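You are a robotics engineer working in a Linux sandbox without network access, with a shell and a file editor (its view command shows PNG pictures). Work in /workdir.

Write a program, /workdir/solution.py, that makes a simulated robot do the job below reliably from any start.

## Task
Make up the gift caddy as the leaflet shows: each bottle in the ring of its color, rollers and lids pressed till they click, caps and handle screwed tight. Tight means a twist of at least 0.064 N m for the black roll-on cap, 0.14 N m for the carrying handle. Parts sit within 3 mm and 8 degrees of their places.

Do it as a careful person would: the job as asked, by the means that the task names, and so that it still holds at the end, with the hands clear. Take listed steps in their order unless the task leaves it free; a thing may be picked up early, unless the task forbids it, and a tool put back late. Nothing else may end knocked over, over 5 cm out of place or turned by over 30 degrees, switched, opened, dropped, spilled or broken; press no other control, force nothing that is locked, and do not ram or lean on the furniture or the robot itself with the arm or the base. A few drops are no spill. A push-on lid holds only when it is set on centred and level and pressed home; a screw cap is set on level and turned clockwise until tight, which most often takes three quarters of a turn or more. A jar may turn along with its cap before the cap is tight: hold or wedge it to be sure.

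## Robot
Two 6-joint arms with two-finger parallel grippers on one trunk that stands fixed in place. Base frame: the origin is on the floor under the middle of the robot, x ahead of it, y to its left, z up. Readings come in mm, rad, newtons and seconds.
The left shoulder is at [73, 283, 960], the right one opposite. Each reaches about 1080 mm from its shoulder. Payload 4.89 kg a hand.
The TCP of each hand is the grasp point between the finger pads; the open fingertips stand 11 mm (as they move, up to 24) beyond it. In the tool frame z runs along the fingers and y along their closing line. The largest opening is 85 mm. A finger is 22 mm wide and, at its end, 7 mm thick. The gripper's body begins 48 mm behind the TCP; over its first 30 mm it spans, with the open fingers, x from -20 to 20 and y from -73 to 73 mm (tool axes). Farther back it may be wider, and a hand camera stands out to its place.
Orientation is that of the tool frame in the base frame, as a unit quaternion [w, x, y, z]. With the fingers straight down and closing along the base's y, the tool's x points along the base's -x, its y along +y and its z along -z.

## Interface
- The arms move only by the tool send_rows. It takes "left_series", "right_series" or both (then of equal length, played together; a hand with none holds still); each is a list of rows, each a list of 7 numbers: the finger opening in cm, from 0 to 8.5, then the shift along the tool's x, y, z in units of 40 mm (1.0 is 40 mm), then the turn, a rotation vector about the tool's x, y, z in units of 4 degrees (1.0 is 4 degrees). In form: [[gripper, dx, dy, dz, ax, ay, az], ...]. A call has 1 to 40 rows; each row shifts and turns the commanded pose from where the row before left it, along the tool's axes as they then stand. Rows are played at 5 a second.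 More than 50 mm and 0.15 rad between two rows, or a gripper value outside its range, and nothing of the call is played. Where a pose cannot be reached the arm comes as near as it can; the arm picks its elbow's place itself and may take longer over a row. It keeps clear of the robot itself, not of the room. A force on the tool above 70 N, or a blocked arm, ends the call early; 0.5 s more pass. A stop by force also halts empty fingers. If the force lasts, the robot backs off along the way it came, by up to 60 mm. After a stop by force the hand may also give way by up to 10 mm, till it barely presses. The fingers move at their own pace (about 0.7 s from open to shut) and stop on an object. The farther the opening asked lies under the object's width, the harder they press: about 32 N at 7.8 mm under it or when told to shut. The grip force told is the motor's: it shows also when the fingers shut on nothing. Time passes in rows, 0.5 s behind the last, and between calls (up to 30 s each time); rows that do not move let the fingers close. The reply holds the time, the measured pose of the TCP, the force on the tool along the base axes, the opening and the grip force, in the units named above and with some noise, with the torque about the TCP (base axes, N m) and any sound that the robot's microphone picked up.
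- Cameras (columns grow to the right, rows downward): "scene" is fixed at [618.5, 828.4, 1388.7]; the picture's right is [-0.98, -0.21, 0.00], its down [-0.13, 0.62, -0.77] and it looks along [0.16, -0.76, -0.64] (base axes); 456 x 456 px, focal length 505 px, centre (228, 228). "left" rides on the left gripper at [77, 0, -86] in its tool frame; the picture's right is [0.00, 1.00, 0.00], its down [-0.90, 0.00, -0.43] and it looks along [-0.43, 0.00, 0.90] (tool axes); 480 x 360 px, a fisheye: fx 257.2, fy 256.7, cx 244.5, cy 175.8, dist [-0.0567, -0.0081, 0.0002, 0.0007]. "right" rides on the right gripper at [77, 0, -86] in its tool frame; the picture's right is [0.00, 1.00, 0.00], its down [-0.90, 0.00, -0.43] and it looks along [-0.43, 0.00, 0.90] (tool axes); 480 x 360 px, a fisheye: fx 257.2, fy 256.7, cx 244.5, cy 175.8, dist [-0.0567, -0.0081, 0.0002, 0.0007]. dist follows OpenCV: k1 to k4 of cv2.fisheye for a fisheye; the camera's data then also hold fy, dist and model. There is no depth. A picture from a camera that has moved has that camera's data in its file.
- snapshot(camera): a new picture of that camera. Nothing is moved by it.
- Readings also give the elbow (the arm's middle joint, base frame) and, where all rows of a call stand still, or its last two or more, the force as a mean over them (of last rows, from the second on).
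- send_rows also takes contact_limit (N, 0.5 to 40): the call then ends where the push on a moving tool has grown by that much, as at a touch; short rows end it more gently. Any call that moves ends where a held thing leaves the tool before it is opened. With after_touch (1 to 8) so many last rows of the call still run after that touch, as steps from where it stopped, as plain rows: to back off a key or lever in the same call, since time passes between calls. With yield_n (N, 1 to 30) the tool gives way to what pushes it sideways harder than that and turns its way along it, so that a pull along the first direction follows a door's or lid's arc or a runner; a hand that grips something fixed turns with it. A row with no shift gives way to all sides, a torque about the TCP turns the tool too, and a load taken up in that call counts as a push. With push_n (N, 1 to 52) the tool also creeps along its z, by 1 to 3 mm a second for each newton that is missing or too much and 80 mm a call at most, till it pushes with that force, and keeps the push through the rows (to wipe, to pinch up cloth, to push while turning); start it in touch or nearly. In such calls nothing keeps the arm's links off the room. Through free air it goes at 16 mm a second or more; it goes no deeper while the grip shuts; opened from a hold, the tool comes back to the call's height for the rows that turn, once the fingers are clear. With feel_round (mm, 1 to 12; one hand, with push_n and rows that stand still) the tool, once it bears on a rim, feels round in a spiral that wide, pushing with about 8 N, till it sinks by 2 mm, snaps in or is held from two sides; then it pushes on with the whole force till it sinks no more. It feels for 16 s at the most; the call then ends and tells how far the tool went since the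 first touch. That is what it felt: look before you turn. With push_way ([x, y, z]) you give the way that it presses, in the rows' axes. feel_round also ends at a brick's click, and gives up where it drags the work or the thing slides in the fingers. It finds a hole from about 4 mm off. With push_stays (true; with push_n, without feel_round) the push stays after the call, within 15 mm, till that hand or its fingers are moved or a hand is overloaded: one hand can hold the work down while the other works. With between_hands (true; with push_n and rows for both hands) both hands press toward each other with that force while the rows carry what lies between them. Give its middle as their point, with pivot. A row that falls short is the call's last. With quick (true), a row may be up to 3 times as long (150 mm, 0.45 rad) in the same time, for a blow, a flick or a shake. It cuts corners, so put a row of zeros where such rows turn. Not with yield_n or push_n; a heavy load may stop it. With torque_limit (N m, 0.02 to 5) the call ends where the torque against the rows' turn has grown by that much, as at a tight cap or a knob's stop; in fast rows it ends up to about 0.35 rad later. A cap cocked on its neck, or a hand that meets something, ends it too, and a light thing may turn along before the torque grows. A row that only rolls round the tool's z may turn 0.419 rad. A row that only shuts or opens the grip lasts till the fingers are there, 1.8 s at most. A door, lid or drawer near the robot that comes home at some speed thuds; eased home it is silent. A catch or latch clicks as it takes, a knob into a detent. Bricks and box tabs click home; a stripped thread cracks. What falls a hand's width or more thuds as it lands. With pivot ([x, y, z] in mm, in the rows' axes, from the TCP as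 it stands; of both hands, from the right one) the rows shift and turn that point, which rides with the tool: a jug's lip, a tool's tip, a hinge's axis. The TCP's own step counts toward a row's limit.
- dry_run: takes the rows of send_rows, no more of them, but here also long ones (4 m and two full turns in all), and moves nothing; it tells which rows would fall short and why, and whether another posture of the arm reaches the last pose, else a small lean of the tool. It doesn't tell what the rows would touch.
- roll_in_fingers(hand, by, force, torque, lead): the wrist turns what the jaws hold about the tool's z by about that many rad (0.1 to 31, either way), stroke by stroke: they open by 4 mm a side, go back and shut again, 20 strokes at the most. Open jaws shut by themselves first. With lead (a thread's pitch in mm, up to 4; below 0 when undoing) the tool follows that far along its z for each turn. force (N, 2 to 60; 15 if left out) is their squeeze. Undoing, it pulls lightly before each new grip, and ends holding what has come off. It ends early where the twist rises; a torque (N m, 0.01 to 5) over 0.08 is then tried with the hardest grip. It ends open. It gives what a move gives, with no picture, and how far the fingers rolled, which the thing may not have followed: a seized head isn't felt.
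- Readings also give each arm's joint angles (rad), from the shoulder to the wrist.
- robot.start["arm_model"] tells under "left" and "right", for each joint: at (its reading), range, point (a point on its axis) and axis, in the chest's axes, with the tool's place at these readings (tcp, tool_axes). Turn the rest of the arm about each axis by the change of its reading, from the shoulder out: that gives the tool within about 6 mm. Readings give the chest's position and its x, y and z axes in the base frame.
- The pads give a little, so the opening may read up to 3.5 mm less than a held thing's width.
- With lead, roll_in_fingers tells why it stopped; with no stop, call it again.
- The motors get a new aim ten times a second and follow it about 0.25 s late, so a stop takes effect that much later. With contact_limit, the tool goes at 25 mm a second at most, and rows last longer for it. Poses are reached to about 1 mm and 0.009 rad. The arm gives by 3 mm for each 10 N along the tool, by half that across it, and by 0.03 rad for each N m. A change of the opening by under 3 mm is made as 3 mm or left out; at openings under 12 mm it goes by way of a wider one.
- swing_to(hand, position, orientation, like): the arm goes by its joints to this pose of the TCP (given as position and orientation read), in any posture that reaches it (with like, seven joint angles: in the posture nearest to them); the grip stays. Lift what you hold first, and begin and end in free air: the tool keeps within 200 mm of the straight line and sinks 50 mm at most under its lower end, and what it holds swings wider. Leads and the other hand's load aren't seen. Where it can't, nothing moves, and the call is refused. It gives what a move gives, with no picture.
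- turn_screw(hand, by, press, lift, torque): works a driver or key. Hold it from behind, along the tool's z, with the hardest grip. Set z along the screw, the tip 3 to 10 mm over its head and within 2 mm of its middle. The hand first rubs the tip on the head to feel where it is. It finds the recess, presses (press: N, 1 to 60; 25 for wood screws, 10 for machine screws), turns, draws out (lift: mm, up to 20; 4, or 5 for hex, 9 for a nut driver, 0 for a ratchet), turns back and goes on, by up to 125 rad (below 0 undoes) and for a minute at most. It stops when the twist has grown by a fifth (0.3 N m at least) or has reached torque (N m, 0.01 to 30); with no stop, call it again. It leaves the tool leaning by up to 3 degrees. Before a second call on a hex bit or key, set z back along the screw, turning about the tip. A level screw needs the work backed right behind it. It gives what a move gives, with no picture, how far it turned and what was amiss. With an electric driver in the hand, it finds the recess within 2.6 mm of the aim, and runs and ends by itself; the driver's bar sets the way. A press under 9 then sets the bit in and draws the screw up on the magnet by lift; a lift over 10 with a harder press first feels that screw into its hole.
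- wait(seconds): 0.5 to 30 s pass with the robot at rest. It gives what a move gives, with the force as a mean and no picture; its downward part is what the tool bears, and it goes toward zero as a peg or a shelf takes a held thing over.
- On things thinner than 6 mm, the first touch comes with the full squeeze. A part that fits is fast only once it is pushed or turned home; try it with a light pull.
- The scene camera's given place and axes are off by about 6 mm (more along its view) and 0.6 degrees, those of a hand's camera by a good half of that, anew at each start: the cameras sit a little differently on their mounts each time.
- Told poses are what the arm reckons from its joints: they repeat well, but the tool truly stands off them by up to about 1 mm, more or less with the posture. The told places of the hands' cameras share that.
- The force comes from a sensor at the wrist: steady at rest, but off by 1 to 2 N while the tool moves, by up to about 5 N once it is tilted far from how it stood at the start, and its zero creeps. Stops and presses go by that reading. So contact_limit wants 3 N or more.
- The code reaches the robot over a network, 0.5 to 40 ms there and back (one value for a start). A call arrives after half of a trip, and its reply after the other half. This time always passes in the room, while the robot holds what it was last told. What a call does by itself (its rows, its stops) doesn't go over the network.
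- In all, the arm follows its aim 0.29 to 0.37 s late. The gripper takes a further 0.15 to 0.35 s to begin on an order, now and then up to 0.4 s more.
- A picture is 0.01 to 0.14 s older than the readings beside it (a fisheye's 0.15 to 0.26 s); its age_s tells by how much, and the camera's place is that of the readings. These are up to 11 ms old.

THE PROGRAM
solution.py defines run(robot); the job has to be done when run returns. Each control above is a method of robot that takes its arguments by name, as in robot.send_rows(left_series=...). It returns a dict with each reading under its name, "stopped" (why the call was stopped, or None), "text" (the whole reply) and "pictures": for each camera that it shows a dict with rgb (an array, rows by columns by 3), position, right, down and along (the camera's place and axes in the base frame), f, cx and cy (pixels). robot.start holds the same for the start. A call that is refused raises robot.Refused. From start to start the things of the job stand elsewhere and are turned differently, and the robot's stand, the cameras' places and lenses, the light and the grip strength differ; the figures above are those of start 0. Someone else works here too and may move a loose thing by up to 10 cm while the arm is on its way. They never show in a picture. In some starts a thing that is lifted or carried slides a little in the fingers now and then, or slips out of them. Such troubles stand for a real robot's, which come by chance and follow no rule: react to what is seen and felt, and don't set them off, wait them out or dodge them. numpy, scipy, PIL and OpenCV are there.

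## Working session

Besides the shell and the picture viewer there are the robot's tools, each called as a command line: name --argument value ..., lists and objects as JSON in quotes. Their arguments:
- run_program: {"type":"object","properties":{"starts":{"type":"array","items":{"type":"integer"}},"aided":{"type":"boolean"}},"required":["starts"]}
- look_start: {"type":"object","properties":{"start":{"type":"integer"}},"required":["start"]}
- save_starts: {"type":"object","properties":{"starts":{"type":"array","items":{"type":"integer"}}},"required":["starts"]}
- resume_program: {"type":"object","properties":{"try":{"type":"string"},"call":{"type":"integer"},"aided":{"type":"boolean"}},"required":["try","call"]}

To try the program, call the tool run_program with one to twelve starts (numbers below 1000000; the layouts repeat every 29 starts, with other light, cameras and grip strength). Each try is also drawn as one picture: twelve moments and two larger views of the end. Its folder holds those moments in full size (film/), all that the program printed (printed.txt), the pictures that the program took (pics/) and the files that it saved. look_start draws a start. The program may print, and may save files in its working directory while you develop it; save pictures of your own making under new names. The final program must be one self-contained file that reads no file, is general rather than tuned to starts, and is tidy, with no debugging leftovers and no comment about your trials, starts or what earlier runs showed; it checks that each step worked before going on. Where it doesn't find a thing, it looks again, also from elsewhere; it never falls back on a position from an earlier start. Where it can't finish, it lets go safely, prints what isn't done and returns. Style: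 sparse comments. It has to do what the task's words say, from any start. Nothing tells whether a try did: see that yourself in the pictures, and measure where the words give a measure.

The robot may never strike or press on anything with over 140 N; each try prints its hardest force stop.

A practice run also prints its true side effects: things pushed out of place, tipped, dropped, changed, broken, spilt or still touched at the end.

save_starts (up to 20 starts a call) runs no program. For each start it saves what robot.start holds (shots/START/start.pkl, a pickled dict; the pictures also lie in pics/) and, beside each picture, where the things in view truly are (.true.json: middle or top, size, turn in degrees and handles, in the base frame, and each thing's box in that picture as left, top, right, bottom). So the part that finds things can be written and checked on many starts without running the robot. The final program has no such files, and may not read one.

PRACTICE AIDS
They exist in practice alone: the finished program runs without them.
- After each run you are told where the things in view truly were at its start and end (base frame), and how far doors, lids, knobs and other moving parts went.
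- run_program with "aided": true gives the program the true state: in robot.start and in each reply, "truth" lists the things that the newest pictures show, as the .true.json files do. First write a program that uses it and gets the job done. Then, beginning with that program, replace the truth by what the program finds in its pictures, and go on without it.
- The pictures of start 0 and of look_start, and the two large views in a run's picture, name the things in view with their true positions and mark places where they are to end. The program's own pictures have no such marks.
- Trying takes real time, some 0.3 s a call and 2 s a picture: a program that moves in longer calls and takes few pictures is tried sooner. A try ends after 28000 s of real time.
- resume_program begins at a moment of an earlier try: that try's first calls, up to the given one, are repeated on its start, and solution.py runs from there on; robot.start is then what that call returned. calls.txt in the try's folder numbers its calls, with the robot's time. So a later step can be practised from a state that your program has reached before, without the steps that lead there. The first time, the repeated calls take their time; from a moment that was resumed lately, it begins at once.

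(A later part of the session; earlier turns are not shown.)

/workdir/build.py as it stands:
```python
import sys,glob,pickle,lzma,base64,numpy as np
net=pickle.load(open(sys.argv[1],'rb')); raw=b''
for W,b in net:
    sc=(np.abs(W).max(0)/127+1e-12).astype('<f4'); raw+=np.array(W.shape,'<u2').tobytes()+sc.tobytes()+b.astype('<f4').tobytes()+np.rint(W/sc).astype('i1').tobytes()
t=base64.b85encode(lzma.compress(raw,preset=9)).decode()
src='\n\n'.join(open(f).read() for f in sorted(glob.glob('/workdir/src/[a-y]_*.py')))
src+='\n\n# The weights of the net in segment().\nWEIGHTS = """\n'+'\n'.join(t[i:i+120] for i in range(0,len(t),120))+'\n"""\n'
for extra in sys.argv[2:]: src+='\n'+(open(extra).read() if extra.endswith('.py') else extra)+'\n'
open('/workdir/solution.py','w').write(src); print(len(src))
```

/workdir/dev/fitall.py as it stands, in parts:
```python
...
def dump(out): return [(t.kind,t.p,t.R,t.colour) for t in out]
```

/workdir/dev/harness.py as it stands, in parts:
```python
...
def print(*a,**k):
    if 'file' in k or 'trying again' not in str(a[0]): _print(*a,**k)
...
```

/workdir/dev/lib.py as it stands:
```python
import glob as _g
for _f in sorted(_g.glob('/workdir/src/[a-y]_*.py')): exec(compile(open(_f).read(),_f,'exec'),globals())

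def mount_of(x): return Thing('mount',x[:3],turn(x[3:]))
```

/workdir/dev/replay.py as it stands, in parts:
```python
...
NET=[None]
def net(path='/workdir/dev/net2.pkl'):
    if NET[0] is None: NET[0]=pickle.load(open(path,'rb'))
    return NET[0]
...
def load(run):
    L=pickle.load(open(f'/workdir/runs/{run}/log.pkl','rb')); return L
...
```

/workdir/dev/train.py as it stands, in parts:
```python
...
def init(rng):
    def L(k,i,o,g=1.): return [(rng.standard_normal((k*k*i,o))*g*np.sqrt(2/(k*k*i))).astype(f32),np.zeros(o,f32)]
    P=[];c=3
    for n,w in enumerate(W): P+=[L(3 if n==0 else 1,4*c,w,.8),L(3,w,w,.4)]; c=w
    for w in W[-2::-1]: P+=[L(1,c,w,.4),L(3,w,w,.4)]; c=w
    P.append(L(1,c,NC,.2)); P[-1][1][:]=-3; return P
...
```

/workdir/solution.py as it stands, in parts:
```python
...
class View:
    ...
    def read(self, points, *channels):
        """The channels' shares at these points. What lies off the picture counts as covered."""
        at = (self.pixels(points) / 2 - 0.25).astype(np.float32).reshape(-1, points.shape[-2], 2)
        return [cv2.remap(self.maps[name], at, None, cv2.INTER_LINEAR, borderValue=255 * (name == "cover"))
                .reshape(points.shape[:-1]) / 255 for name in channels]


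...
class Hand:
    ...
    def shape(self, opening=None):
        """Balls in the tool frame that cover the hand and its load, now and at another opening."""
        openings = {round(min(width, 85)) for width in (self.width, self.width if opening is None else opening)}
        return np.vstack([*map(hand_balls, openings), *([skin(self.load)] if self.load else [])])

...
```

```bash
cd /workdir; cat src/d_plan.py
```

```text
# ---------------------------------------------------------------- planning

SOLID = np.dtype([("p", "f4", 3), ("R", "f4", (3, 3)), ("half", "f4", 3), ("round", "?"), ("extent", "f4", 3)])
Grasp = namedtuple("Grasp", "p R width cost")
Stance = namedtuple("Stance", "cost p R opening")
Plan = namedtuple("Plan", "cost grasp stances")
Strokes = namedtuple("Strokes", "cost grasp first last")

# Where the pads may close on a part: from height, to height, width.
GRIPS = {
    "bottle": [(0, 57, 26)], "roller": [(8, 17.5, 16)], "cap": [(0, 31, 25.6)], "pot": [(0, 35, 44)],
    "lid": [(0, 12, 49.5)], "dipper": [(63.5, 84.5, 22), (0, 62, 9.2)], "handle": [(17, 112, 12), (118, 131, 31)],
}
STANDOFF, HOVER, TRAVEL_ROOM, STROKE_PLAY = 55.0, 40.0, 20.0, 10.0
CRUISE = TABLE + 105
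SPINS = turn(UP * (np.arange(24) * np.pi / 12)[:, None])


def solid(p, R, half, is_round=False):
    return np.array([(p, R, half, is_round, abs(R) @ half)], SOLID)


def box(low, high):
    return solid(np.add(low, high) / 2, np.eye(3), np.subtract(high, low) / 2)


def solids_of(thing):
    def post(at, low, high, radius):
        return solid(thing.at([*at, (low + high) / 2]), thing.R, [radius, radius, (high - low) / 2], True)

    if thing.kind in PARTS:
        return np.hstack([post((0, 0), cut[0][0], cut[-1][0], max(r for _, r in cut)) for cut in PROFILES[thing.kind]])
    if thing.kind == "leaflet":
        x, z = LEAFLET[1]
        R = thing.R @ turn([0, np.arctan2(x, z), 0])
        return solid(thing.at([x / 2, 0, z / 2]) + R[:, 0] * 34, R, [40, LEAFLET_HALF_WIDTH + 12, np.hypot(x, z) / 2 + 12])
    size = CADDY_SIZE if thing.kind == "caddy" else BOARD_SIZE
    return np.hstack([solid(thing.p, thing.R, size)] + [
        post(at, size[2], size[2] + height, radius) for at, radius, height in STANDS.get(thing.kind, ())])


def room(balls, solids, others=None, most=TRAVEL_ROOM + 5):
    """The least distance from each set of balls to the solids and to other balls."""
    flat = np.ascontiguousarray(balls.reshape(-1, 4).T, np.float32)
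    centres, radii = flat[:3], flat[3]
    low, high = (centres - radii).min(1) - most, (centres + radii).max(1) + most
    least = radii + most
    for p, R, half, is_round, _ in solids[((solids["p"] + solids["extent"] > low)
                                           & (solids["p"] - solids["extent"] < high)).all(1)]:
        off = abs(R.T @ centres - (p @ R)[:, None])
        if is_round:
            off[1] = np.sqrt(off[0] ** 2 + off[1] ** 2)
            off, half = off[1:], half[1:]
        off = np.maximum(off - half[:, None], 0)
        least = np.minimum(least, np.sqrt((off * off).sum(0)))
    if others is not None:
        near = others[((others[:, :3] + others[:, 3:] > low) & (others[:, :3] - others[:, 3:] < high)).all(1)]
        if len(near):
            least = np.minimum(least, (cdist(centres.T, near[:, :3]) - near[:, 3]).min(1))
    return (least - radii).reshape(balls.shape[:-1]).min(-1)


def skin(part):
    """Small balls that cover a part."""
    rings = [(h, np.interp(h, *zip(*cut))) for cut in PROFILES[part.kind]
             for h in np.linspace(cut[0][0], cut[-1][0], 2 + int(cut[-1][0] - cut[0][0]) // 12)]
    points = part.at(lathe(rings)[::2])
    return np.column_stack([points, np.ones(len(points))])


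def sweep_room(arm, p, R, sweep, solids, others=None):
    """The room along short straight moves, each (opening, back along the tool, up), and the joints' margin."""
    at = np.array([p - R[..., 2] * back + UP * up for _, back, up in sweep])
    q, margin = arm.joints(at, np.broadcast_to(R, at.shape + (3,)))
    hand = np.array([carry(hand_balls(round(opening)), here, R) for (opening, _, _), here in zip(sweep, at)])
    groups = hand[..., :-BODY_BALLS, :], hand[..., -BODY_BALLS:, :], arm.balls(q)
    return np.min([room(balls, solids, others, 8) for balls in groups], (0, 1)), margin.min(0)


def strain(clear, margin):
    """A cost that grows as the room or the joints' margin shrinks."""
    cost = 2 / np.clip(clear + 0.5, 0.1, 8) + 0.05 / np.clip(margin + 0.02, 0.01, 0.3)
    return np.where((clear > 0.4) & (margin > 0.01), cost, np.inf)


@lru_cache
def grasps(kind):
    """Tool poses in the part's frame. Each stands for all its turns about the part's axis."""
    found, own = {}, solids_of(Thing(kind, np.zeros(3), np.eye(3)))
    for low, high, width in GRIPS[kind]:
        tip, line = fingertip(width), np.arange(low, high, 0.25)[:, None] * UP
        for lean in rad(np.arange(-180, 180, 15)):
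            R = downward(0, lean)
            shallow = (width / 2 - 1.8 - PAD_HALF_WIDTH * abs(np.cos(lean))) / max(abs(np.sin(lean)), 0.1)
            heights = np.arange(low - 3, high + 5, max(2, (high - low) / 8))
            for depth, height in itertools.product({np.clip(shallow, -6, 12), 6, 12}, heights):
                p = UP * height - R[:, 2] * (tip - depth)
                x, _, z = ((line - p) @ R).T
                contact = np.sum((abs(x) < PAD_HALF_WIDTH) & (z < tip) & (z > tip - PAD_LENGTH)) / 4
                if contact > 6.5 and room(carry(hand_balls(round(width) + 3), p, R), own) > 0.8:
                    cost = 10 / min(contact, 22) + abs(height - LENGTH[kind] / 2) / 200
                    found[lean, *np.round(p)] = Grasp(p, R, width, cost)
    return [*found.values(), *pinches(kind)]


def pinches(kind):
    """Grasps from end to end or on the slant, to get a short part out of a corner."""
    corners = np.array([(0, side * r, h) for cut in PROFILES[kind] for h, r in cut for side in (-1, 1)])
    for slant in rad([30, 45, 60, 90] if kind == "roller" else [90] * (LENGTH[kind] < 40)):
        tilted = turn([slant, 0, 0])
        reach = corners @ tilted[:, 1]
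        ends, width = corners[[reach.argmin(), reach.argmax()]], round(np.ptp(reach))
        middle = ends.mean(0) if slant < 1.5 else UP * LENGTH[kind] / 2
        for lean, aside in itertools.product(np.arange(12 if slant < 1.5 else 1) * np.pi / 6, (-6, -3, 0, 3, 6)):
            R = tilted @ turn([0, lean, 0])
            depth = min(RADIUS[kind] - 2.5, 12)
            yield Grasp(middle + R @ [aside, 0, depth - fingertip(width)], R, width, 3.5 - slant + abs(aside) / 6)


def grasp_of(load, width):
    """The grasp by which a hand holds its load, which is given in the tool's frame."""
    return Grasp(-load.p @ load.R, load.R.T, width, 0.0)


class Station:
    """The ways in which an arm can take a part from one pose, or leave it there."""

    def __init__(self, arm, part, solids, choice=None, others=None, rise=HOVER):
        self.arm, self.solids, self.others, self.rise, self.known = arm, solids, others, rise, {}
        self.grasps = choice or grasps(part.kind)
        spins = part.R @ SPINS
        self.p = part.p + np.einsum("sij,gj->gsi", spins, [grasp.p for grasp in self.grasps])
        self.R = spins @ np.array([grasp.R for grasp in self.grasps])[:, None]
        self.ease, self.least = np.full((2, *self.p.shape[:2]), np.inf)
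        widths = np.array([[grasp.width] for grasp in self.grasps])
        for width in np.unique(widths):
            able = (widths == width) & (self.R[..., 2, 2] < -0.15)
            p, R, balls = self.p[able], self.R[able], hand_balls(round(width))
            if able.any():
                q, margin = arm.joints(p, R)
                tips = balls[(balls[:, 2] > fingertip(width) - 8) & (balls[:, 0] != 0)]
                clear = np.minimum(room(carry(tips, p, R), solids, most=8), room(carry(balls[-3:], p, R), solids, most=8))
                self.ease[able] = 2 * (1 + R[:, 2, 2]) + 0.05 * abs(q[:, 5])
                self.least[able] = self.ease[able] + strain(clear, margin)

    def stance(self, index):
        """The best way to stand with one grasp, if there is any."""
        if index not in self.known:
            width, best, order = self.grasps[index].width, None, np.argsort(self.least[index])
            for spins in np.split(order, 6):
                spins = spins[self.least[index, spins] < (best.cost - 0.1 if best else np.inf)]
                if not len(spins):
                    break
                p, R = self.p[index, spins], self.R[index, spins]
                shut = self.check(p, R, [(width, 0, self.rise * f) for f in (0, 0.35, 1)])
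                for play in (18, 10, 5) if np.isfinite(strain(*shut)).any() else ():
                    clear, margin = np.minimum(shut, self.check(p, R, [
                        (width + play, back, 0) for back in (0, 12, 28, STANDOFF)]))
                    costs = self.ease[index, spins] + strain(np.minimum(clear, play / 2), margin)
                    i = costs.argmin()
                    if costs[i] < (best.cost if best else np.inf):
                        best = Stance(costs[i], p[i], R[i], width + play)
            self.known[index] = best
        return self.known[index]

    def check(self, p, R, sweep):
        return sweep_room(self.arm, p, R, sweep, self.solids, self.others)


def best_plan(*stations, limit=12.0):
    """The grasp that serves all the stations best, with its stance at each."""
    bounds = sum(station.least.min(1) for station in stations) + [grasp.cost for grasp in stations[0].grasps]
    best = None
    for count, index in enumerate(np.argsort(bounds)):
        if bounds[index] + 0.01 * count >= limit:
            break
        if all(station.stance(index) for station in stations):
            grasp, stances = stations[0].grasps[index], [station.stance(index) for station in stations]
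            cost = grasp.cost + sum(stance.cost for stance in stances)
            if cost < limit:
                best, limit = Plan(cost, grasp, stances), cost
    return best


def resting_poses(part, spot):
    """The ways in which a part can be left on a spot of the table."""
    kind = part.kind
    standing = [part.moved(spot, np.eye(3))] * (kind in ("bottle", "cap", "pot", "lid"))
    return standing + [part.moved(spot + UP * RADIUS[kind] - axis * LENGTH[kind] / 2, upright(axis))
                       for axis in heading(np.arange(8) * np.pi / 4)]


def holds(arm, bottle, solids):
    """The stances in which a hand can hold a seated bottle from the side, the best first."""
    width, found = GRIPS["bottle"][0][2], []
    for lean, height in itertools.product(rad([50, 56, 62, 68, -62, -70, -78, -86]), (36, 46)):
        R = SPINS @ downward(0, lean)
        p = bottle.at(UP * height) - R[..., 2] * (fingertip(width) - 10)
        sweep = [(width, 0, 0)] + [(width + STROKE_PLAY, back, 0) for back in (0, 12, 28, STANDOFF)]
        costs = strain(*sweep_room(arm, p, R, sweep, solids)) + R[:, 2, 2] ** 2
        found += [Stance(*stance, width + STROKE_PLAY) for stance in zip(costs, p, R) if np.isfinite(stance[0])]
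    return sorted(found, key=lambda stance: stance.cost)


def presses(kind):
    """Poses of the shut fingertips on the middle of a part's top."""
    found = []
    for lean in rad([0, 10, -10, 20, -20, 30, -30]):
        R = downward(0, lean)
        edge = -np.sign(R[2, 0]) * (kind == "lid" and lean != 0) * PAD_HALF_WIDTH
        found.append(Grasp(UP * LENGTH[kind] - R @ [edge, 0, fingertip(0)], R, 0, 3 * abs(lean)))
    return found


def spun(grasp, foot, angle):
    """The tool's pose for a grasp on an upright part, turned about its axis."""
    spin = turn(UP * angle)
    return foot + spin @ grasp.p, spin @ grasp.R


def strokes(arm, part, solids, hindrances):
    """For each set of balls to keep clear of, the best strokes, clockwise from the first angle to the last."""
    angles = -np.arange(48) * np.pi / 24
    spins, ways = part.R @ turn(UP * angles[:, None]), []
    low, high, width = GRIPS[part.kind][-1]
    sweep = [(width, 0, -5), (width + STROKE_PLAY, 0, 0), (width + STROKE_PLAY, 0, HOVER)]
    for lean in rad([0, 8, -8, 15, -15, 23, -23, 30, -30]):
        R = downward(0, lean)
        depth = min(high - low + 3, 20)
        grasp = Grasp(UP * (high - depth) - R[:, 2] * (fingertip(width) - 3 * abs(lean)), R, width, 4 * abs(lean))
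        p, R = part.p + spins @ grasp.p, spins @ grasp.R
        ways.append((grasp, p, R, *sweep_room(arm, p, R, sweep, solids)))
    for others in hindrances:
        best = Strokes(np.inf, None, 0, 0)
        for grasp, p, R, clear, margin in ways:
            able, clear = np.isfinite(strain(clear - 2, margin - 0.02)), clear.copy()
            if able.any() and grasp.cost < best.cost:
                clear[able] = np.minimum(clear[able], sweep_room(arm, p[able], R[able], sweep[:2], solids[:0], others)[0] - 1)
                costs = np.tile(strain(clear - 2, margin - 0.02), 2)
                for count in (3, 4, 6, 9, 12, 16, 22, 30, 40):
                    worst = grasp.cost + 16 / count + sliding_window_view(costs, count + 1).max(1)[:48]
                    if worst.min() < best.cost:
                        first = angles[worst.argmin()]
                        best = Strokes(worst.min(), grasp, first, first + count * angles[1])
        yield best


def lookouts(arm, target, distances):
    """Tool poses whose camera sees the target clear of the fingers, with their eyes and joints."""
    yaw, pitch, distance = np.array(list(itertools.product(
        np.arange(16) * np.pi / 8, rad(np.arange(-60, 76, 15)), distances))).T
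    R = turn(UP * yaw[:, None]) @ turn([0, -1, 0] * pitch[:, None]) @ downward()
    lean = CAMERA_LEAN - rad(6)
    eye = target - R @ [-np.sin(lean), 0, np.cos(lean)] * distance[:, None]
    p = eye - R @ CAMERA_AT
    q, margin = arm.joints(p, R)
    able = margin > 0.06
    return p[able], R[able], eye[able], q[able]


def legs(arm, stops):
    return [np.linspace(a, b, 2 + int(max(abs(b - a).max() / 0.04, norm(arm.pose(a)[0] - arm.pose(b)[0]) / 12)))
            for a, b in zip(stops, stops[1:]) if abs(b - a).max() > 1e-4]


def route(arm, start, goal, balls, solids, others):
    """Legs of joint angles from one pose to another. The balls are given in the tool frame."""
    def measure(q):
        p, R = arm.pose(q)
        hand, (solved, margin) = carry(balls, p, R), arm.joints(p, R)
        clear = np.minimum(room(hand, solids, others), room(arm.balls(q), solids, others))
        return p, (hand[..., 2] - hand[..., 3]).min(1), clear, margin - abs(solved - q).max(1)

    def free(stops, rising=0.0):
        """Whether a way keeps its distance. Near its ends it may be as low and as close as they are."""
        p, lowest, clear, margin = measure(np.vstack([stops[0], *legs(arm, stops)]))
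        away = p[:, None] - ends
        floor = (end_lowest + 3 * rising * (norm(away[..., :2]) - 15) - 3).min(1)
        need = (end_clear + rising * norm(away) - 1).min(1)
        return (margin.min() > min(0, *end_margin) - 1e-4 and (lowest >= np.minimum(floor, CRUISE)).all()
                and (clear >= np.minimum(need, TRAVEL_ROOM)).all())

    def raised(p, R, level):
        places = np.r_[p[:2], level] + unit((arm.base - p) * [1, 1, 0]) * np.arange(0, 120, 10)[:, None]
        q, margin = arm.joints(places, np.tile(R, (len(places), 1, 1)))
        return q[(margin > 0.02).argmax()]

    first, last = arm.joints(*start)[0], arm.joints(*goal)[0]
    ends, end_lowest, end_clear, end_margin = measure(np.array([first, last]))
    tries = [()]
    for level in ends[:, 2].max() + np.array([0, 30, 60, 100, 150, 210]):
        a, b = raised(*start, level), raised(*goal, level)
        tries += [(a,), (b,), (a, b)]
    for rising, vias in itertools.product((0.25, 0), tries):
        if free([first, *vias, last], rising):
            return legs(arm, [first, *vias, last])
    stops = detour(first, last, free)
    return stops and legs(arm, stops)


def detour(first, last, free):
    """Grows a tree of free steps from either end till the two meet."""
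    trees, random = ([[first]], [[last]]), np.random.default_rng()
    for i in range(500):
        aim = first + (last - first) * random.random(6) + random.normal([0, -0.3, 0.3, 0, 0, 0], 0.6)
        path = min(trees[i % 2], key=lambda path: norm(path[-1] - aim))
        path = path + [path[-1] + unit(aim - path[-1]) * random.uniform(0.1, 0.6)]
        if free(path[-2:]):
            trees[i % 2].append(path)
            back = min(trees[1 - i % 2], key=lambda back: norm(back[-1] - path[-1]))
            if free([path[-1], back[-1]]):
                stops = back + path[::-1] if i % 2 else path + back[::-1]
                for k in range(len(stops) - 2, 0, -1):
                    if free([stops[k - 1], stops[k + 1]]):
                        del stops[k]
                return stops
    return None
```

```bash
cd /workdir; cat src/c_vision.py
```

```text
# ---------------------------------------------------------------- seeing

PIXEL = 1 / 257


def unpack(text):
    """The net's layers. Each is stored as its shape, a scale and a bias for each output, and one byte a weight."""
    data, layers = io.BytesIO(lzma.decompress(base64.b85decode("".join(text.split())))), []
    while head := data.read(4):
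        inputs, outputs = map(int, np.frombuffer(head, "<u2"))
        scale, bias = np.frombuffer(data.read(8 * outputs), "<f4").reshape(2, outputs)
        layers.append((np.frombuffer(data.read(inputs * outputs), "i1").reshape(inputs, outputs) * scale, bias))
    return layers


def convolve(x, weights, bias):
    if len(weights) == x.shape[2]:
        return x @ weights + bias
    rows, columns, _ = x.shape
    x = np.pad(x, ((1, 1), (1, 1), (0, 0)))
    x = np.concatenate([x[i:i + rows, j:j + columns] for i in range(3) for j in range(3)], 2)
    return (x.reshape(rows * columns, -1) @ weights + bias).reshape(rows, columns, -1)


def segment(rgb, net):
    """A small U-Net: for each channel, the share of each 2 x 2 pixels that shows it, from 0 to 255."""
    layers = iter(net)

    def layer(x):
        return convolve(x, *next(layers))

    def refine(x):
        x = np.maximum(x, 0)
        return x + np.maximum(layer(x), 0)

    rows, columns, _ = rgb.shape
    x = np.pad(rgb, ((0, -rows % 32), (0, -columns % 32), (0, 0))).astype(np.float32) / 64 - 2
    levels = []
    for _ in range(5):
        x = refine(layer(np.concatenate([x[i::2, j::2] for i in (0, 1) for j in (0, 1)], 2)))
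        levels.append(x)
    for skipped in levels[-2::-1]:
        x = refine(skipped + layer(x).repeat(2, 0).repeat(2, 1))
    shares = 255 / (1 + np.exp(-np.clip(layer(x)[:rows // 2, :columns // 2], -20, 20)))
    return {name: np.rint(shares[..., i]).astype(np.uint8) for i, name in enumerate(CHANNELS)}


class View:
    """A picture of a hand's camera. The mount is the camera's true pose, seen from its told one."""

    def __init__(self, picture, mount, maps):
        self.mount, self.maps = mount, maps
        axes = np.column_stack([picture[name] for name in ("right", "down", "along")])
        self.told = np.array(picture["position"], float), Rotation.from_matrix(axes).as_matrix()
        self.focal, self.centre = np.array([picture["f"], picture["fy"]]), np.array([picture["cx"], picture["cy"]])
        self.bend = np.r_[picture["dist"][::-1], 1]
        if maps:
            maps["colour"] = self.either(COLOURS)
            maps["cover"] = self.either(PARTS + ("robot",))

    def either(self, channels):
        return np.minimum(sum(self.maps[name].astype(int) for name in channels), 255).astype(np.uint8)

    @property
    def eye(self):
        return self.told[0] + self.told[1] @ self.mount.p

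    @property
    def axes(self):
        return self.told[1] @ self.mount.R

    def pixels(self, points):
        seen = (points - self.eye) @ self.axes
        off = np.hypot(seen[..., 0], seen[..., 1]) + 1e-9
        angle = np.minimum(np.arctan2(off, seen[..., 2]), 1.6)
        return seen[..., :2] * (angle * np.polyval(self.bend, angle ** 2) / off)[..., None] * self.focal + self.centre

    def rays(self, pixels):
        flat = (np.asarray(pixels, float) - self.centre) / self.focal
        angle = off = norm(flat)[..., None] + 1e-9
        for _ in range(8):
            angle = off / np.polyval(self.bend, np.minimum(angle, 1.5) ** 2)
        return np.concatenate([flat * np.sin(angle) / off, np.cos(angle)], -1) @ self.axes.T

    def read(self, points, *channels):
        """The channels' shares at these points. What lies off the picture counts as covered."""
        at = (self.pixels(points) / 2 - 0.25).astype(np.float32).reshape(-1, points.shape[-2], 2)
        return [cv2.remap(self.maps[name], at, None, cv2.INTER_LINEAR, borderValue=255 * (name == "cover"))
                .reshape(points.shape[:-1]) / 255 for name in channels]


def shows(patch, p, R, eye):
    """Whether the patch, at one or many poses, faces the eye well enough."""
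    sight = unit(eye - p - R @ patch.inner.mean(0))
    return patch.facing * dot(sight, R[..., 2]) > 0.25 * abs(patch.facing) - 1e-9


def outline(thing, patch, eye):
    """Points on the patch's outline as the eye sees it, with the outward normals there."""
    hulls = []
    for piece in patch.pieces:
        corners = thing.at(piece) - eye
        seen = corners @ upright(unit(corners.mean(0)))
        if seen[:, 2].min() > 5:
            order = cv2.convexHull((seen[:, :2] / seen[:, 2:]).astype(np.float32), returnPoints=False)[:, 0]
            corners = corners[np.r_[order, order[0]]]
            hulls.append((corners, unit(np.cross(corners[1:], corners[:-1]))))
    points, normals = [np.zeros((0, 3))], [np.zeros((0, 3))]
    for corners, sides in hulls:
        run = np.r_[0, np.cumsum(norm(np.diff(unit(corners), axis=0)))]
        count = int(np.clip(run[-1] / PIXEL / 3, 10, 80))
        at = np.interp((np.arange(count) + 0.5) / count * run[-1], run, np.arange(len(run)))
        side = at.astype(int)
        spots = corners[side] + (at - side)[:, None] * (corners[side + 1] - corners[side])
        free = spots[:, 2] + eye[2] > thing.hidden_below
        for _, others in hulls:
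            if others is not sides:
                free &= ((spots + 0.5 * sides[side]) @ others.T).max(1) > 0
        points.append(spots[free] + eye)
        normals.append(sides[side][free])
    return np.vstack(points), np.vstack(normals)


Edges = namedtuple("Edges", "points normals miss pixel found hidden")


def edges(thing, view, reach):
    """For each outline point, how many pixels farther out the picture's edge lies."""
    steps, rows = np.arange(-reach - 2, reach + 3), []
    for part in SHAPES[thing.kind]:
        points, normals = outline(thing, part, view.eye) if shows(part, thing.p, thing.R, view.eye) else ((), ())
        if not len(points):
            continue
        pixel = norm(points - view.eye) * PIXEL
        lines = points[:, None] + (normals * pixel[:, None])[:, None] * steps[:, None]
        share, cover, own = view.read(lines, part.channel, "cover", SHAPES[thing.kind][0].channel)
        if thing.kind in PARTS:
            cover = cover - own
        elif thing.kind == "pad":
            cover = cover - view.read(lines, "robot")[0]
        falls = (share[:, 1:-2] >= 0.5) & (share[:, 2:-1] < 0.5)
        i, j = np.arange(len(points)), 1 + np.where(falls, abs(steps[1:-2] + 0.5), np.inf).argmin(1)
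        found = falls.any(1)
        miss = steps[j] + (share[i, j] - 0.5) / np.maximum(share[i, j] - share[i, j + 1], 0.01)
        hidden = np.where(found, cover[i, j + 2], cover[:, reach + 2]) > 0.5
        rows.append((points, normals, np.where(found, miss, reach), pixel, found, hidden))
    return Edges(*map(np.concatenate, zip(*rows))) if rows else None


def slack(shift, tilt, spin=None):
    """How firmly a pose is known: its spread in mm and rad, as weights."""
    spread = np.r_[np.broadcast_to(shift, 3), tilt, tilt, tilt if spin is None else spin]
    return np.diag(spread ** -2.0)


LOOSE = slack(30, 1.0)
ON_TABLE = slack((50, 50, 0.7), 1e-4, 1.0)
FIXED = slack(1e-3, 1e-5)
MOUNT = slack((4, 4, 7), 0.008)


def adjust(priors, pairs, reaches):
    """Moves things and mounts till the outlines of the (thing, view) pairs lie on the edges.

    The priors tell what may move, and how firmly it is held to its present pose.
    """
    slot = {thing: np.arange(6) + 6 * i for i, thing in enumerate(priors)}
    first = {thing: (thing.middle, thing.R) for thing in priors}
    for reach in reaches:
        normal = block_diag(*priors.values())
        pull = normal @ np.concatenate([np.r_[middle - thing.middle, turn_of(R @ thing.R.T)]
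                                        for thing, (middle, R) in first.items()])
        for thing, view in pairs:
            seen = edges(thing, view, reach)
            if seen is None:
                continue
            weight = seen.found * np.where(seen.hidden, 0.15, 1) / (1 + (seen.miss / (0.4 * reach)) ** 2) ** 2
            index, slopes = slot[thing], [seen.normals, np.cross(seen.points - thing.middle, seen.normals)]
            if view.mount in slot:
                index = np.r_[index, slot[view.mount]]
                slopes += [-seen.normals @ view.axes, np.cross(seen.normals, seen.points - view.eye) @ view.axes]
            slopes = np.hstack(slopes) / seen.pixel[:, None]
            normal[np.ix_(index, index)] += slopes.T * weight @ slopes
            pull[index] += slopes.T * weight @ seen.miss
        step = np.linalg.solve(normal, pull)
        for thing in priors:
            change, middle = step[slot[thing]], thing.middle
            thing.R = turn(change[3:]) @ thing.R
            thing.p = thing.p + middle + change[:3] - thing.middle


def fit(thing, views, prior=LOOSE, reaches=(8, 6, 4, 3, 2, 2)):
    adjust({thing: prior}, [(thing, view) for view in views], reaches)
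    return thing


def support(thing, view):
    """How many uncovered outline points lie on an edge, and how many there are."""
    seen = edges(thing, view, 3)
    if seen is None:
        return 0.0, 0.0
    good = seen.found / (1 + (seen.miss / 1.5) ** 4)
    return (good * ~seen.hidden).sum(), (~seen.hidden).sum()


def agreement(thing, views):
    good, count = np.sum([support(thing, view) for view in views], 0)
    return good / (count + 6)


def likeness(kind, p, R, views):
    """A quick score of many poses, by what shows at points inside the thing."""
    total = np.zeros(len(p))
    for part in SHAPES[kind]:
        points = p[:, None] + part.inner @ np.swapaxes(R, 1, 2)
        for view in views:
            share, cover, own = view.read(points, part.channel, "cover", SHAPES[kind][0].channel)
            cover = np.maximum(cover - own * (kind in PARTS), 0)
            total += (2 * share + np.minimum(cover, 1 - share) - 1).mean(1) * shows(part, p, R, view.eye) * (
                1 if part is SHAPES[kind][0] else 0.3)
    return total


def blobs(view, channel, known):
    """The rays through the patches of a channel that the known things do not explain."""
    mask = (view.maps[channel] > 127).astype(np.uint8)
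    for thing in known:
        for piece in SHAPES[thing.kind][0].pieces:
            hull = cv2.convexHull(np.rint(view.pixels(thing.at(piece)) / 2).astype(np.int32))
            cv2.fillConvexPoly(mask, hull, 0)
            cv2.polylines(mask, [hull], True, 0, 2)
    _, _, boxes, centres = cv2.connectedComponentsWithStats(mask)
    return [(box[4], view.rays(centre * 2 + 0.5)) for box, centre in zip(boxes[1:], centres[1:]) if box[4] > 10]


AXES = np.array([upright(heading(yaw) * np.sin(tilt) + UP * np.cos(tilt))
                 for tilt, count in ((0, 1), (20, 6), (62, 12), (90, 24), (125, 8), (180, 1))
                 for tilt in [rad(tilt)] for yaw in np.arange(count) * 2 * np.pi / count])


def flipped(thing):
    return thing.moved(thing.at([0, 0, LENGTH[thing.kind]]), upright(-thing.axis))


def facing(point, views, most=6):
    """The nearest views in which nothing of the robot hides the point."""
    point = np.asarray(point, float)[None]
    clear = [view for view in views if view.read(point, "cover", "robot")[1][0] < 0.5
             and dot(unit(point[0] - view.eye), view.axes[:, 2]) > 0.6
             and (abs(view.pixels(point[0]) - view.centre) < view.centre).all()]
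    return sorted(clear, key=lambda view: norm(view.eye - point[0]))[:most]


def merit(thing, views):
    return agreement(thing, views) + likeness(thing.kind, thing.p[None], thing.R[None], views)[0] / len(views) / 2


def part_near(kind, middles, views):
    """The pose that best explains the views among those round the given middles."""
    middles = np.asarray(middles)
    for spread in (RADIUS[kind] / 2 + LENGTH[kind] / 8, 0):
        R = np.tile(AXES, (len(middles), 1, 1))
        p = middles.repeat(len(AXES), 0) - R[..., 2] * LENGTH[kind] / 2
        score = likeness(kind, p, R, views)
        best = score.argmax()
        steps = np.array(list(itertools.product((-1, 0, 1), (-1, 0, 1), [0])))
        middles = p[best] + R[best, :, 2] * LENGTH[kind] / 2 + steps * spread
    tries = []
    for i in np.argsort(-score):
        if len(tries) < 3 and all(abs(dot(R[i, :, 2], other.axis)) < 0.85 for other in tries):
            tries.append(Thing(kind, p[i], R[i]))
    best = max((fit(thing, views, reaches=(10, 7, 5, 3)) for thing in tries), key=lambda thing: merit(thing, views))
    return max((fit(thing, views) for thing in (best, flipped(best))), key=lambda thing: merit(thing, views))


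def overlap(thing, other):
    if thing.kind != other.kind:
        return False
    return norm(thing.middle - other.middle) < max(RADIUS[thing.kind] * 1.2, LENGTH[thing.kind] / 4)


def find_parts(kind, views, known=(), wanted=lambda point: True):
    """All parts of a kind that at least two views agree on, with their merits."""
    found, tried = {}, []
    while True:
        leads = []
        for view in views:
            for area, ray in blobs(view, kind, [*known, *found]):
                line = view.eye + ray * ((TABLE + np.arange(8, 40 + LENGTH[kind], 7) - view.eye[2]) / ray[2])[:, None]
                if ray[2] < -0.3 and wanted(line[2]) and all(norm(line - point).min() > 8 for point in tried):
                    leads.append((area * min(norm(line[2] - view.eye), 300) ** 2, line))
        if not leads or len(tried) > 40:
            return found
        line = max(leads, key=lambda lead: lead[0])[1]
        tried.append(line[2])
        near = facing(line[2], views)
        if len(near) < 2:
            continue
        thing = part_near(kind, line, near)
        witnesses = sum(good > 0.5 * count > 3 for good, count in (support(thing, view) for view in near))
        if witnesses > 1 and thing.middle[2] > TABLE and not any(overlap(thing, other) for other in [*known, *found]):
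            found[thing] = merit(thing, near)


def colour_votes(points, views):
    return sum(np.mean(view.read(points, *COLOURS), 1) for view in views)


def find_flat(kind, views, within):
    """A thing that stands flat on the table, searched for over a box of x and y."""
    spacing, count = 30, 24
    (x0, x1), (y0, y1) = within
    places = np.array(list(itertools.product(np.arange(x0, x1, spacing), np.arange(y0, y1, spacing), [TABLE])))
    turns = turn(UP * (np.arange(count) * 2 * np.pi / count)[:, None])
    own = SHAPES[kind][0]
    corners = np.vstack(own.pieces)
    probes = np.vstack([corners * [0.8, 0.8, 1], corners * [0.8, 0, 1], corners * [0, 0.8, 1], own.inner])
    score = sum(view.read(places[:, None] + probes * [0.6, 0.6, 1], own.channel)[0].mean(1) for view in views)
    places = places[np.argsort(-score)[:25]]
    p, R = places.repeat(count, 0), np.tile(turns, (len(places), 1, 1))
    score = sum(view.read(p[:, None] + probes @ np.swapaxes(R, 1, 2), own.channel)[0].mean(1) for view in views)
    first = fit(Thing(kind, p[score.argmax()], R[score.argmax()]), views, ON_TABLE, (30, 20, 14, 10))
    tries = [fit(first.moved(first.p, first.R @ quarter), views, ON_TABLE, (20, 14, 10, 6, 4, 3))
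             for quarter in turns[::count // 4]]
    return max(tries, key=lambda thing: merit(thing, views))
```

```bash
cd /workdir; export OPENBLAS_NUM_THREADS=1; cat > dev/widen.py <<'E'
import sys,pickle,numpy as np,train
P=pickle.load(open(sys.argv[1],'rb')); train.W=tuple(map(int,sys.argv[3].split(','))); Q=train.init(np.random.default_rng(1))
taps=[9,9]+[4,9]*4+[1,9]*4+[1]
for (W,b),(V,c),k in zip(P,Q,taps):
    W=W.reshape(k,-1,W.shape[1]); V3=V.reshape(k,-1,V.shape[1]); i,o=W.shape[1:]
    V3*=.5; V3[:,:,:o]=0; V3[:,:i,:o]=W; c[:o]=b
pickle.dump(Q,open(sys.argv[2],'wb')); print(sum(W.size for W,b in P),sum(W.size for W,b in Q))
E
cd dev; python widen.py net3.pkl net3w.pkl 24,40,56,64,48; grep -n "net2" *.py | cut -c1-160; sed -i 's/net2.pkl/net3.pkl/' replay.py
cd ..; python build.py dev/net3.pkl dev/harness.py; python -c "import ast;ast.parse(open('solution.py').read())"; du -sh ds/a ds/b; df -h . | tail -1; free -m
cd dev; nohup python train.py net4.pkl 3300 0.006 net3w.pkl ../ds/a:0.8 ../ds/b > t4.log 2>&1 &
sleep 45; cat t4.log; head -3 t3.log; history | tail -1
```

```text
123304 242408
replay.py:5:def net(path='/workdir/dev/net2.pkl'):
243626
484M	ds/a
1.4G	ds/b
/dev/vda        252G  5.0G   77G   7% /
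               total        used        free      shared  buff/cache   available
Mem:            3984         445        3332          13         451        3539
Swap:              0           0           0
2808 pictures
1 0.00 55 307 164 64 185 1607 276 242 22 104 67 60 98 64 63 13706 78 95 677
2808 pictures
1 0.00 205 938 807 195 151 530 152 350 252 292 183 1180 172 255 272 195 137 113 250
1088 0.10 174 390 291 278 185 568 463 141 105 247 106 300 131 171 184 155 114 206 290
```

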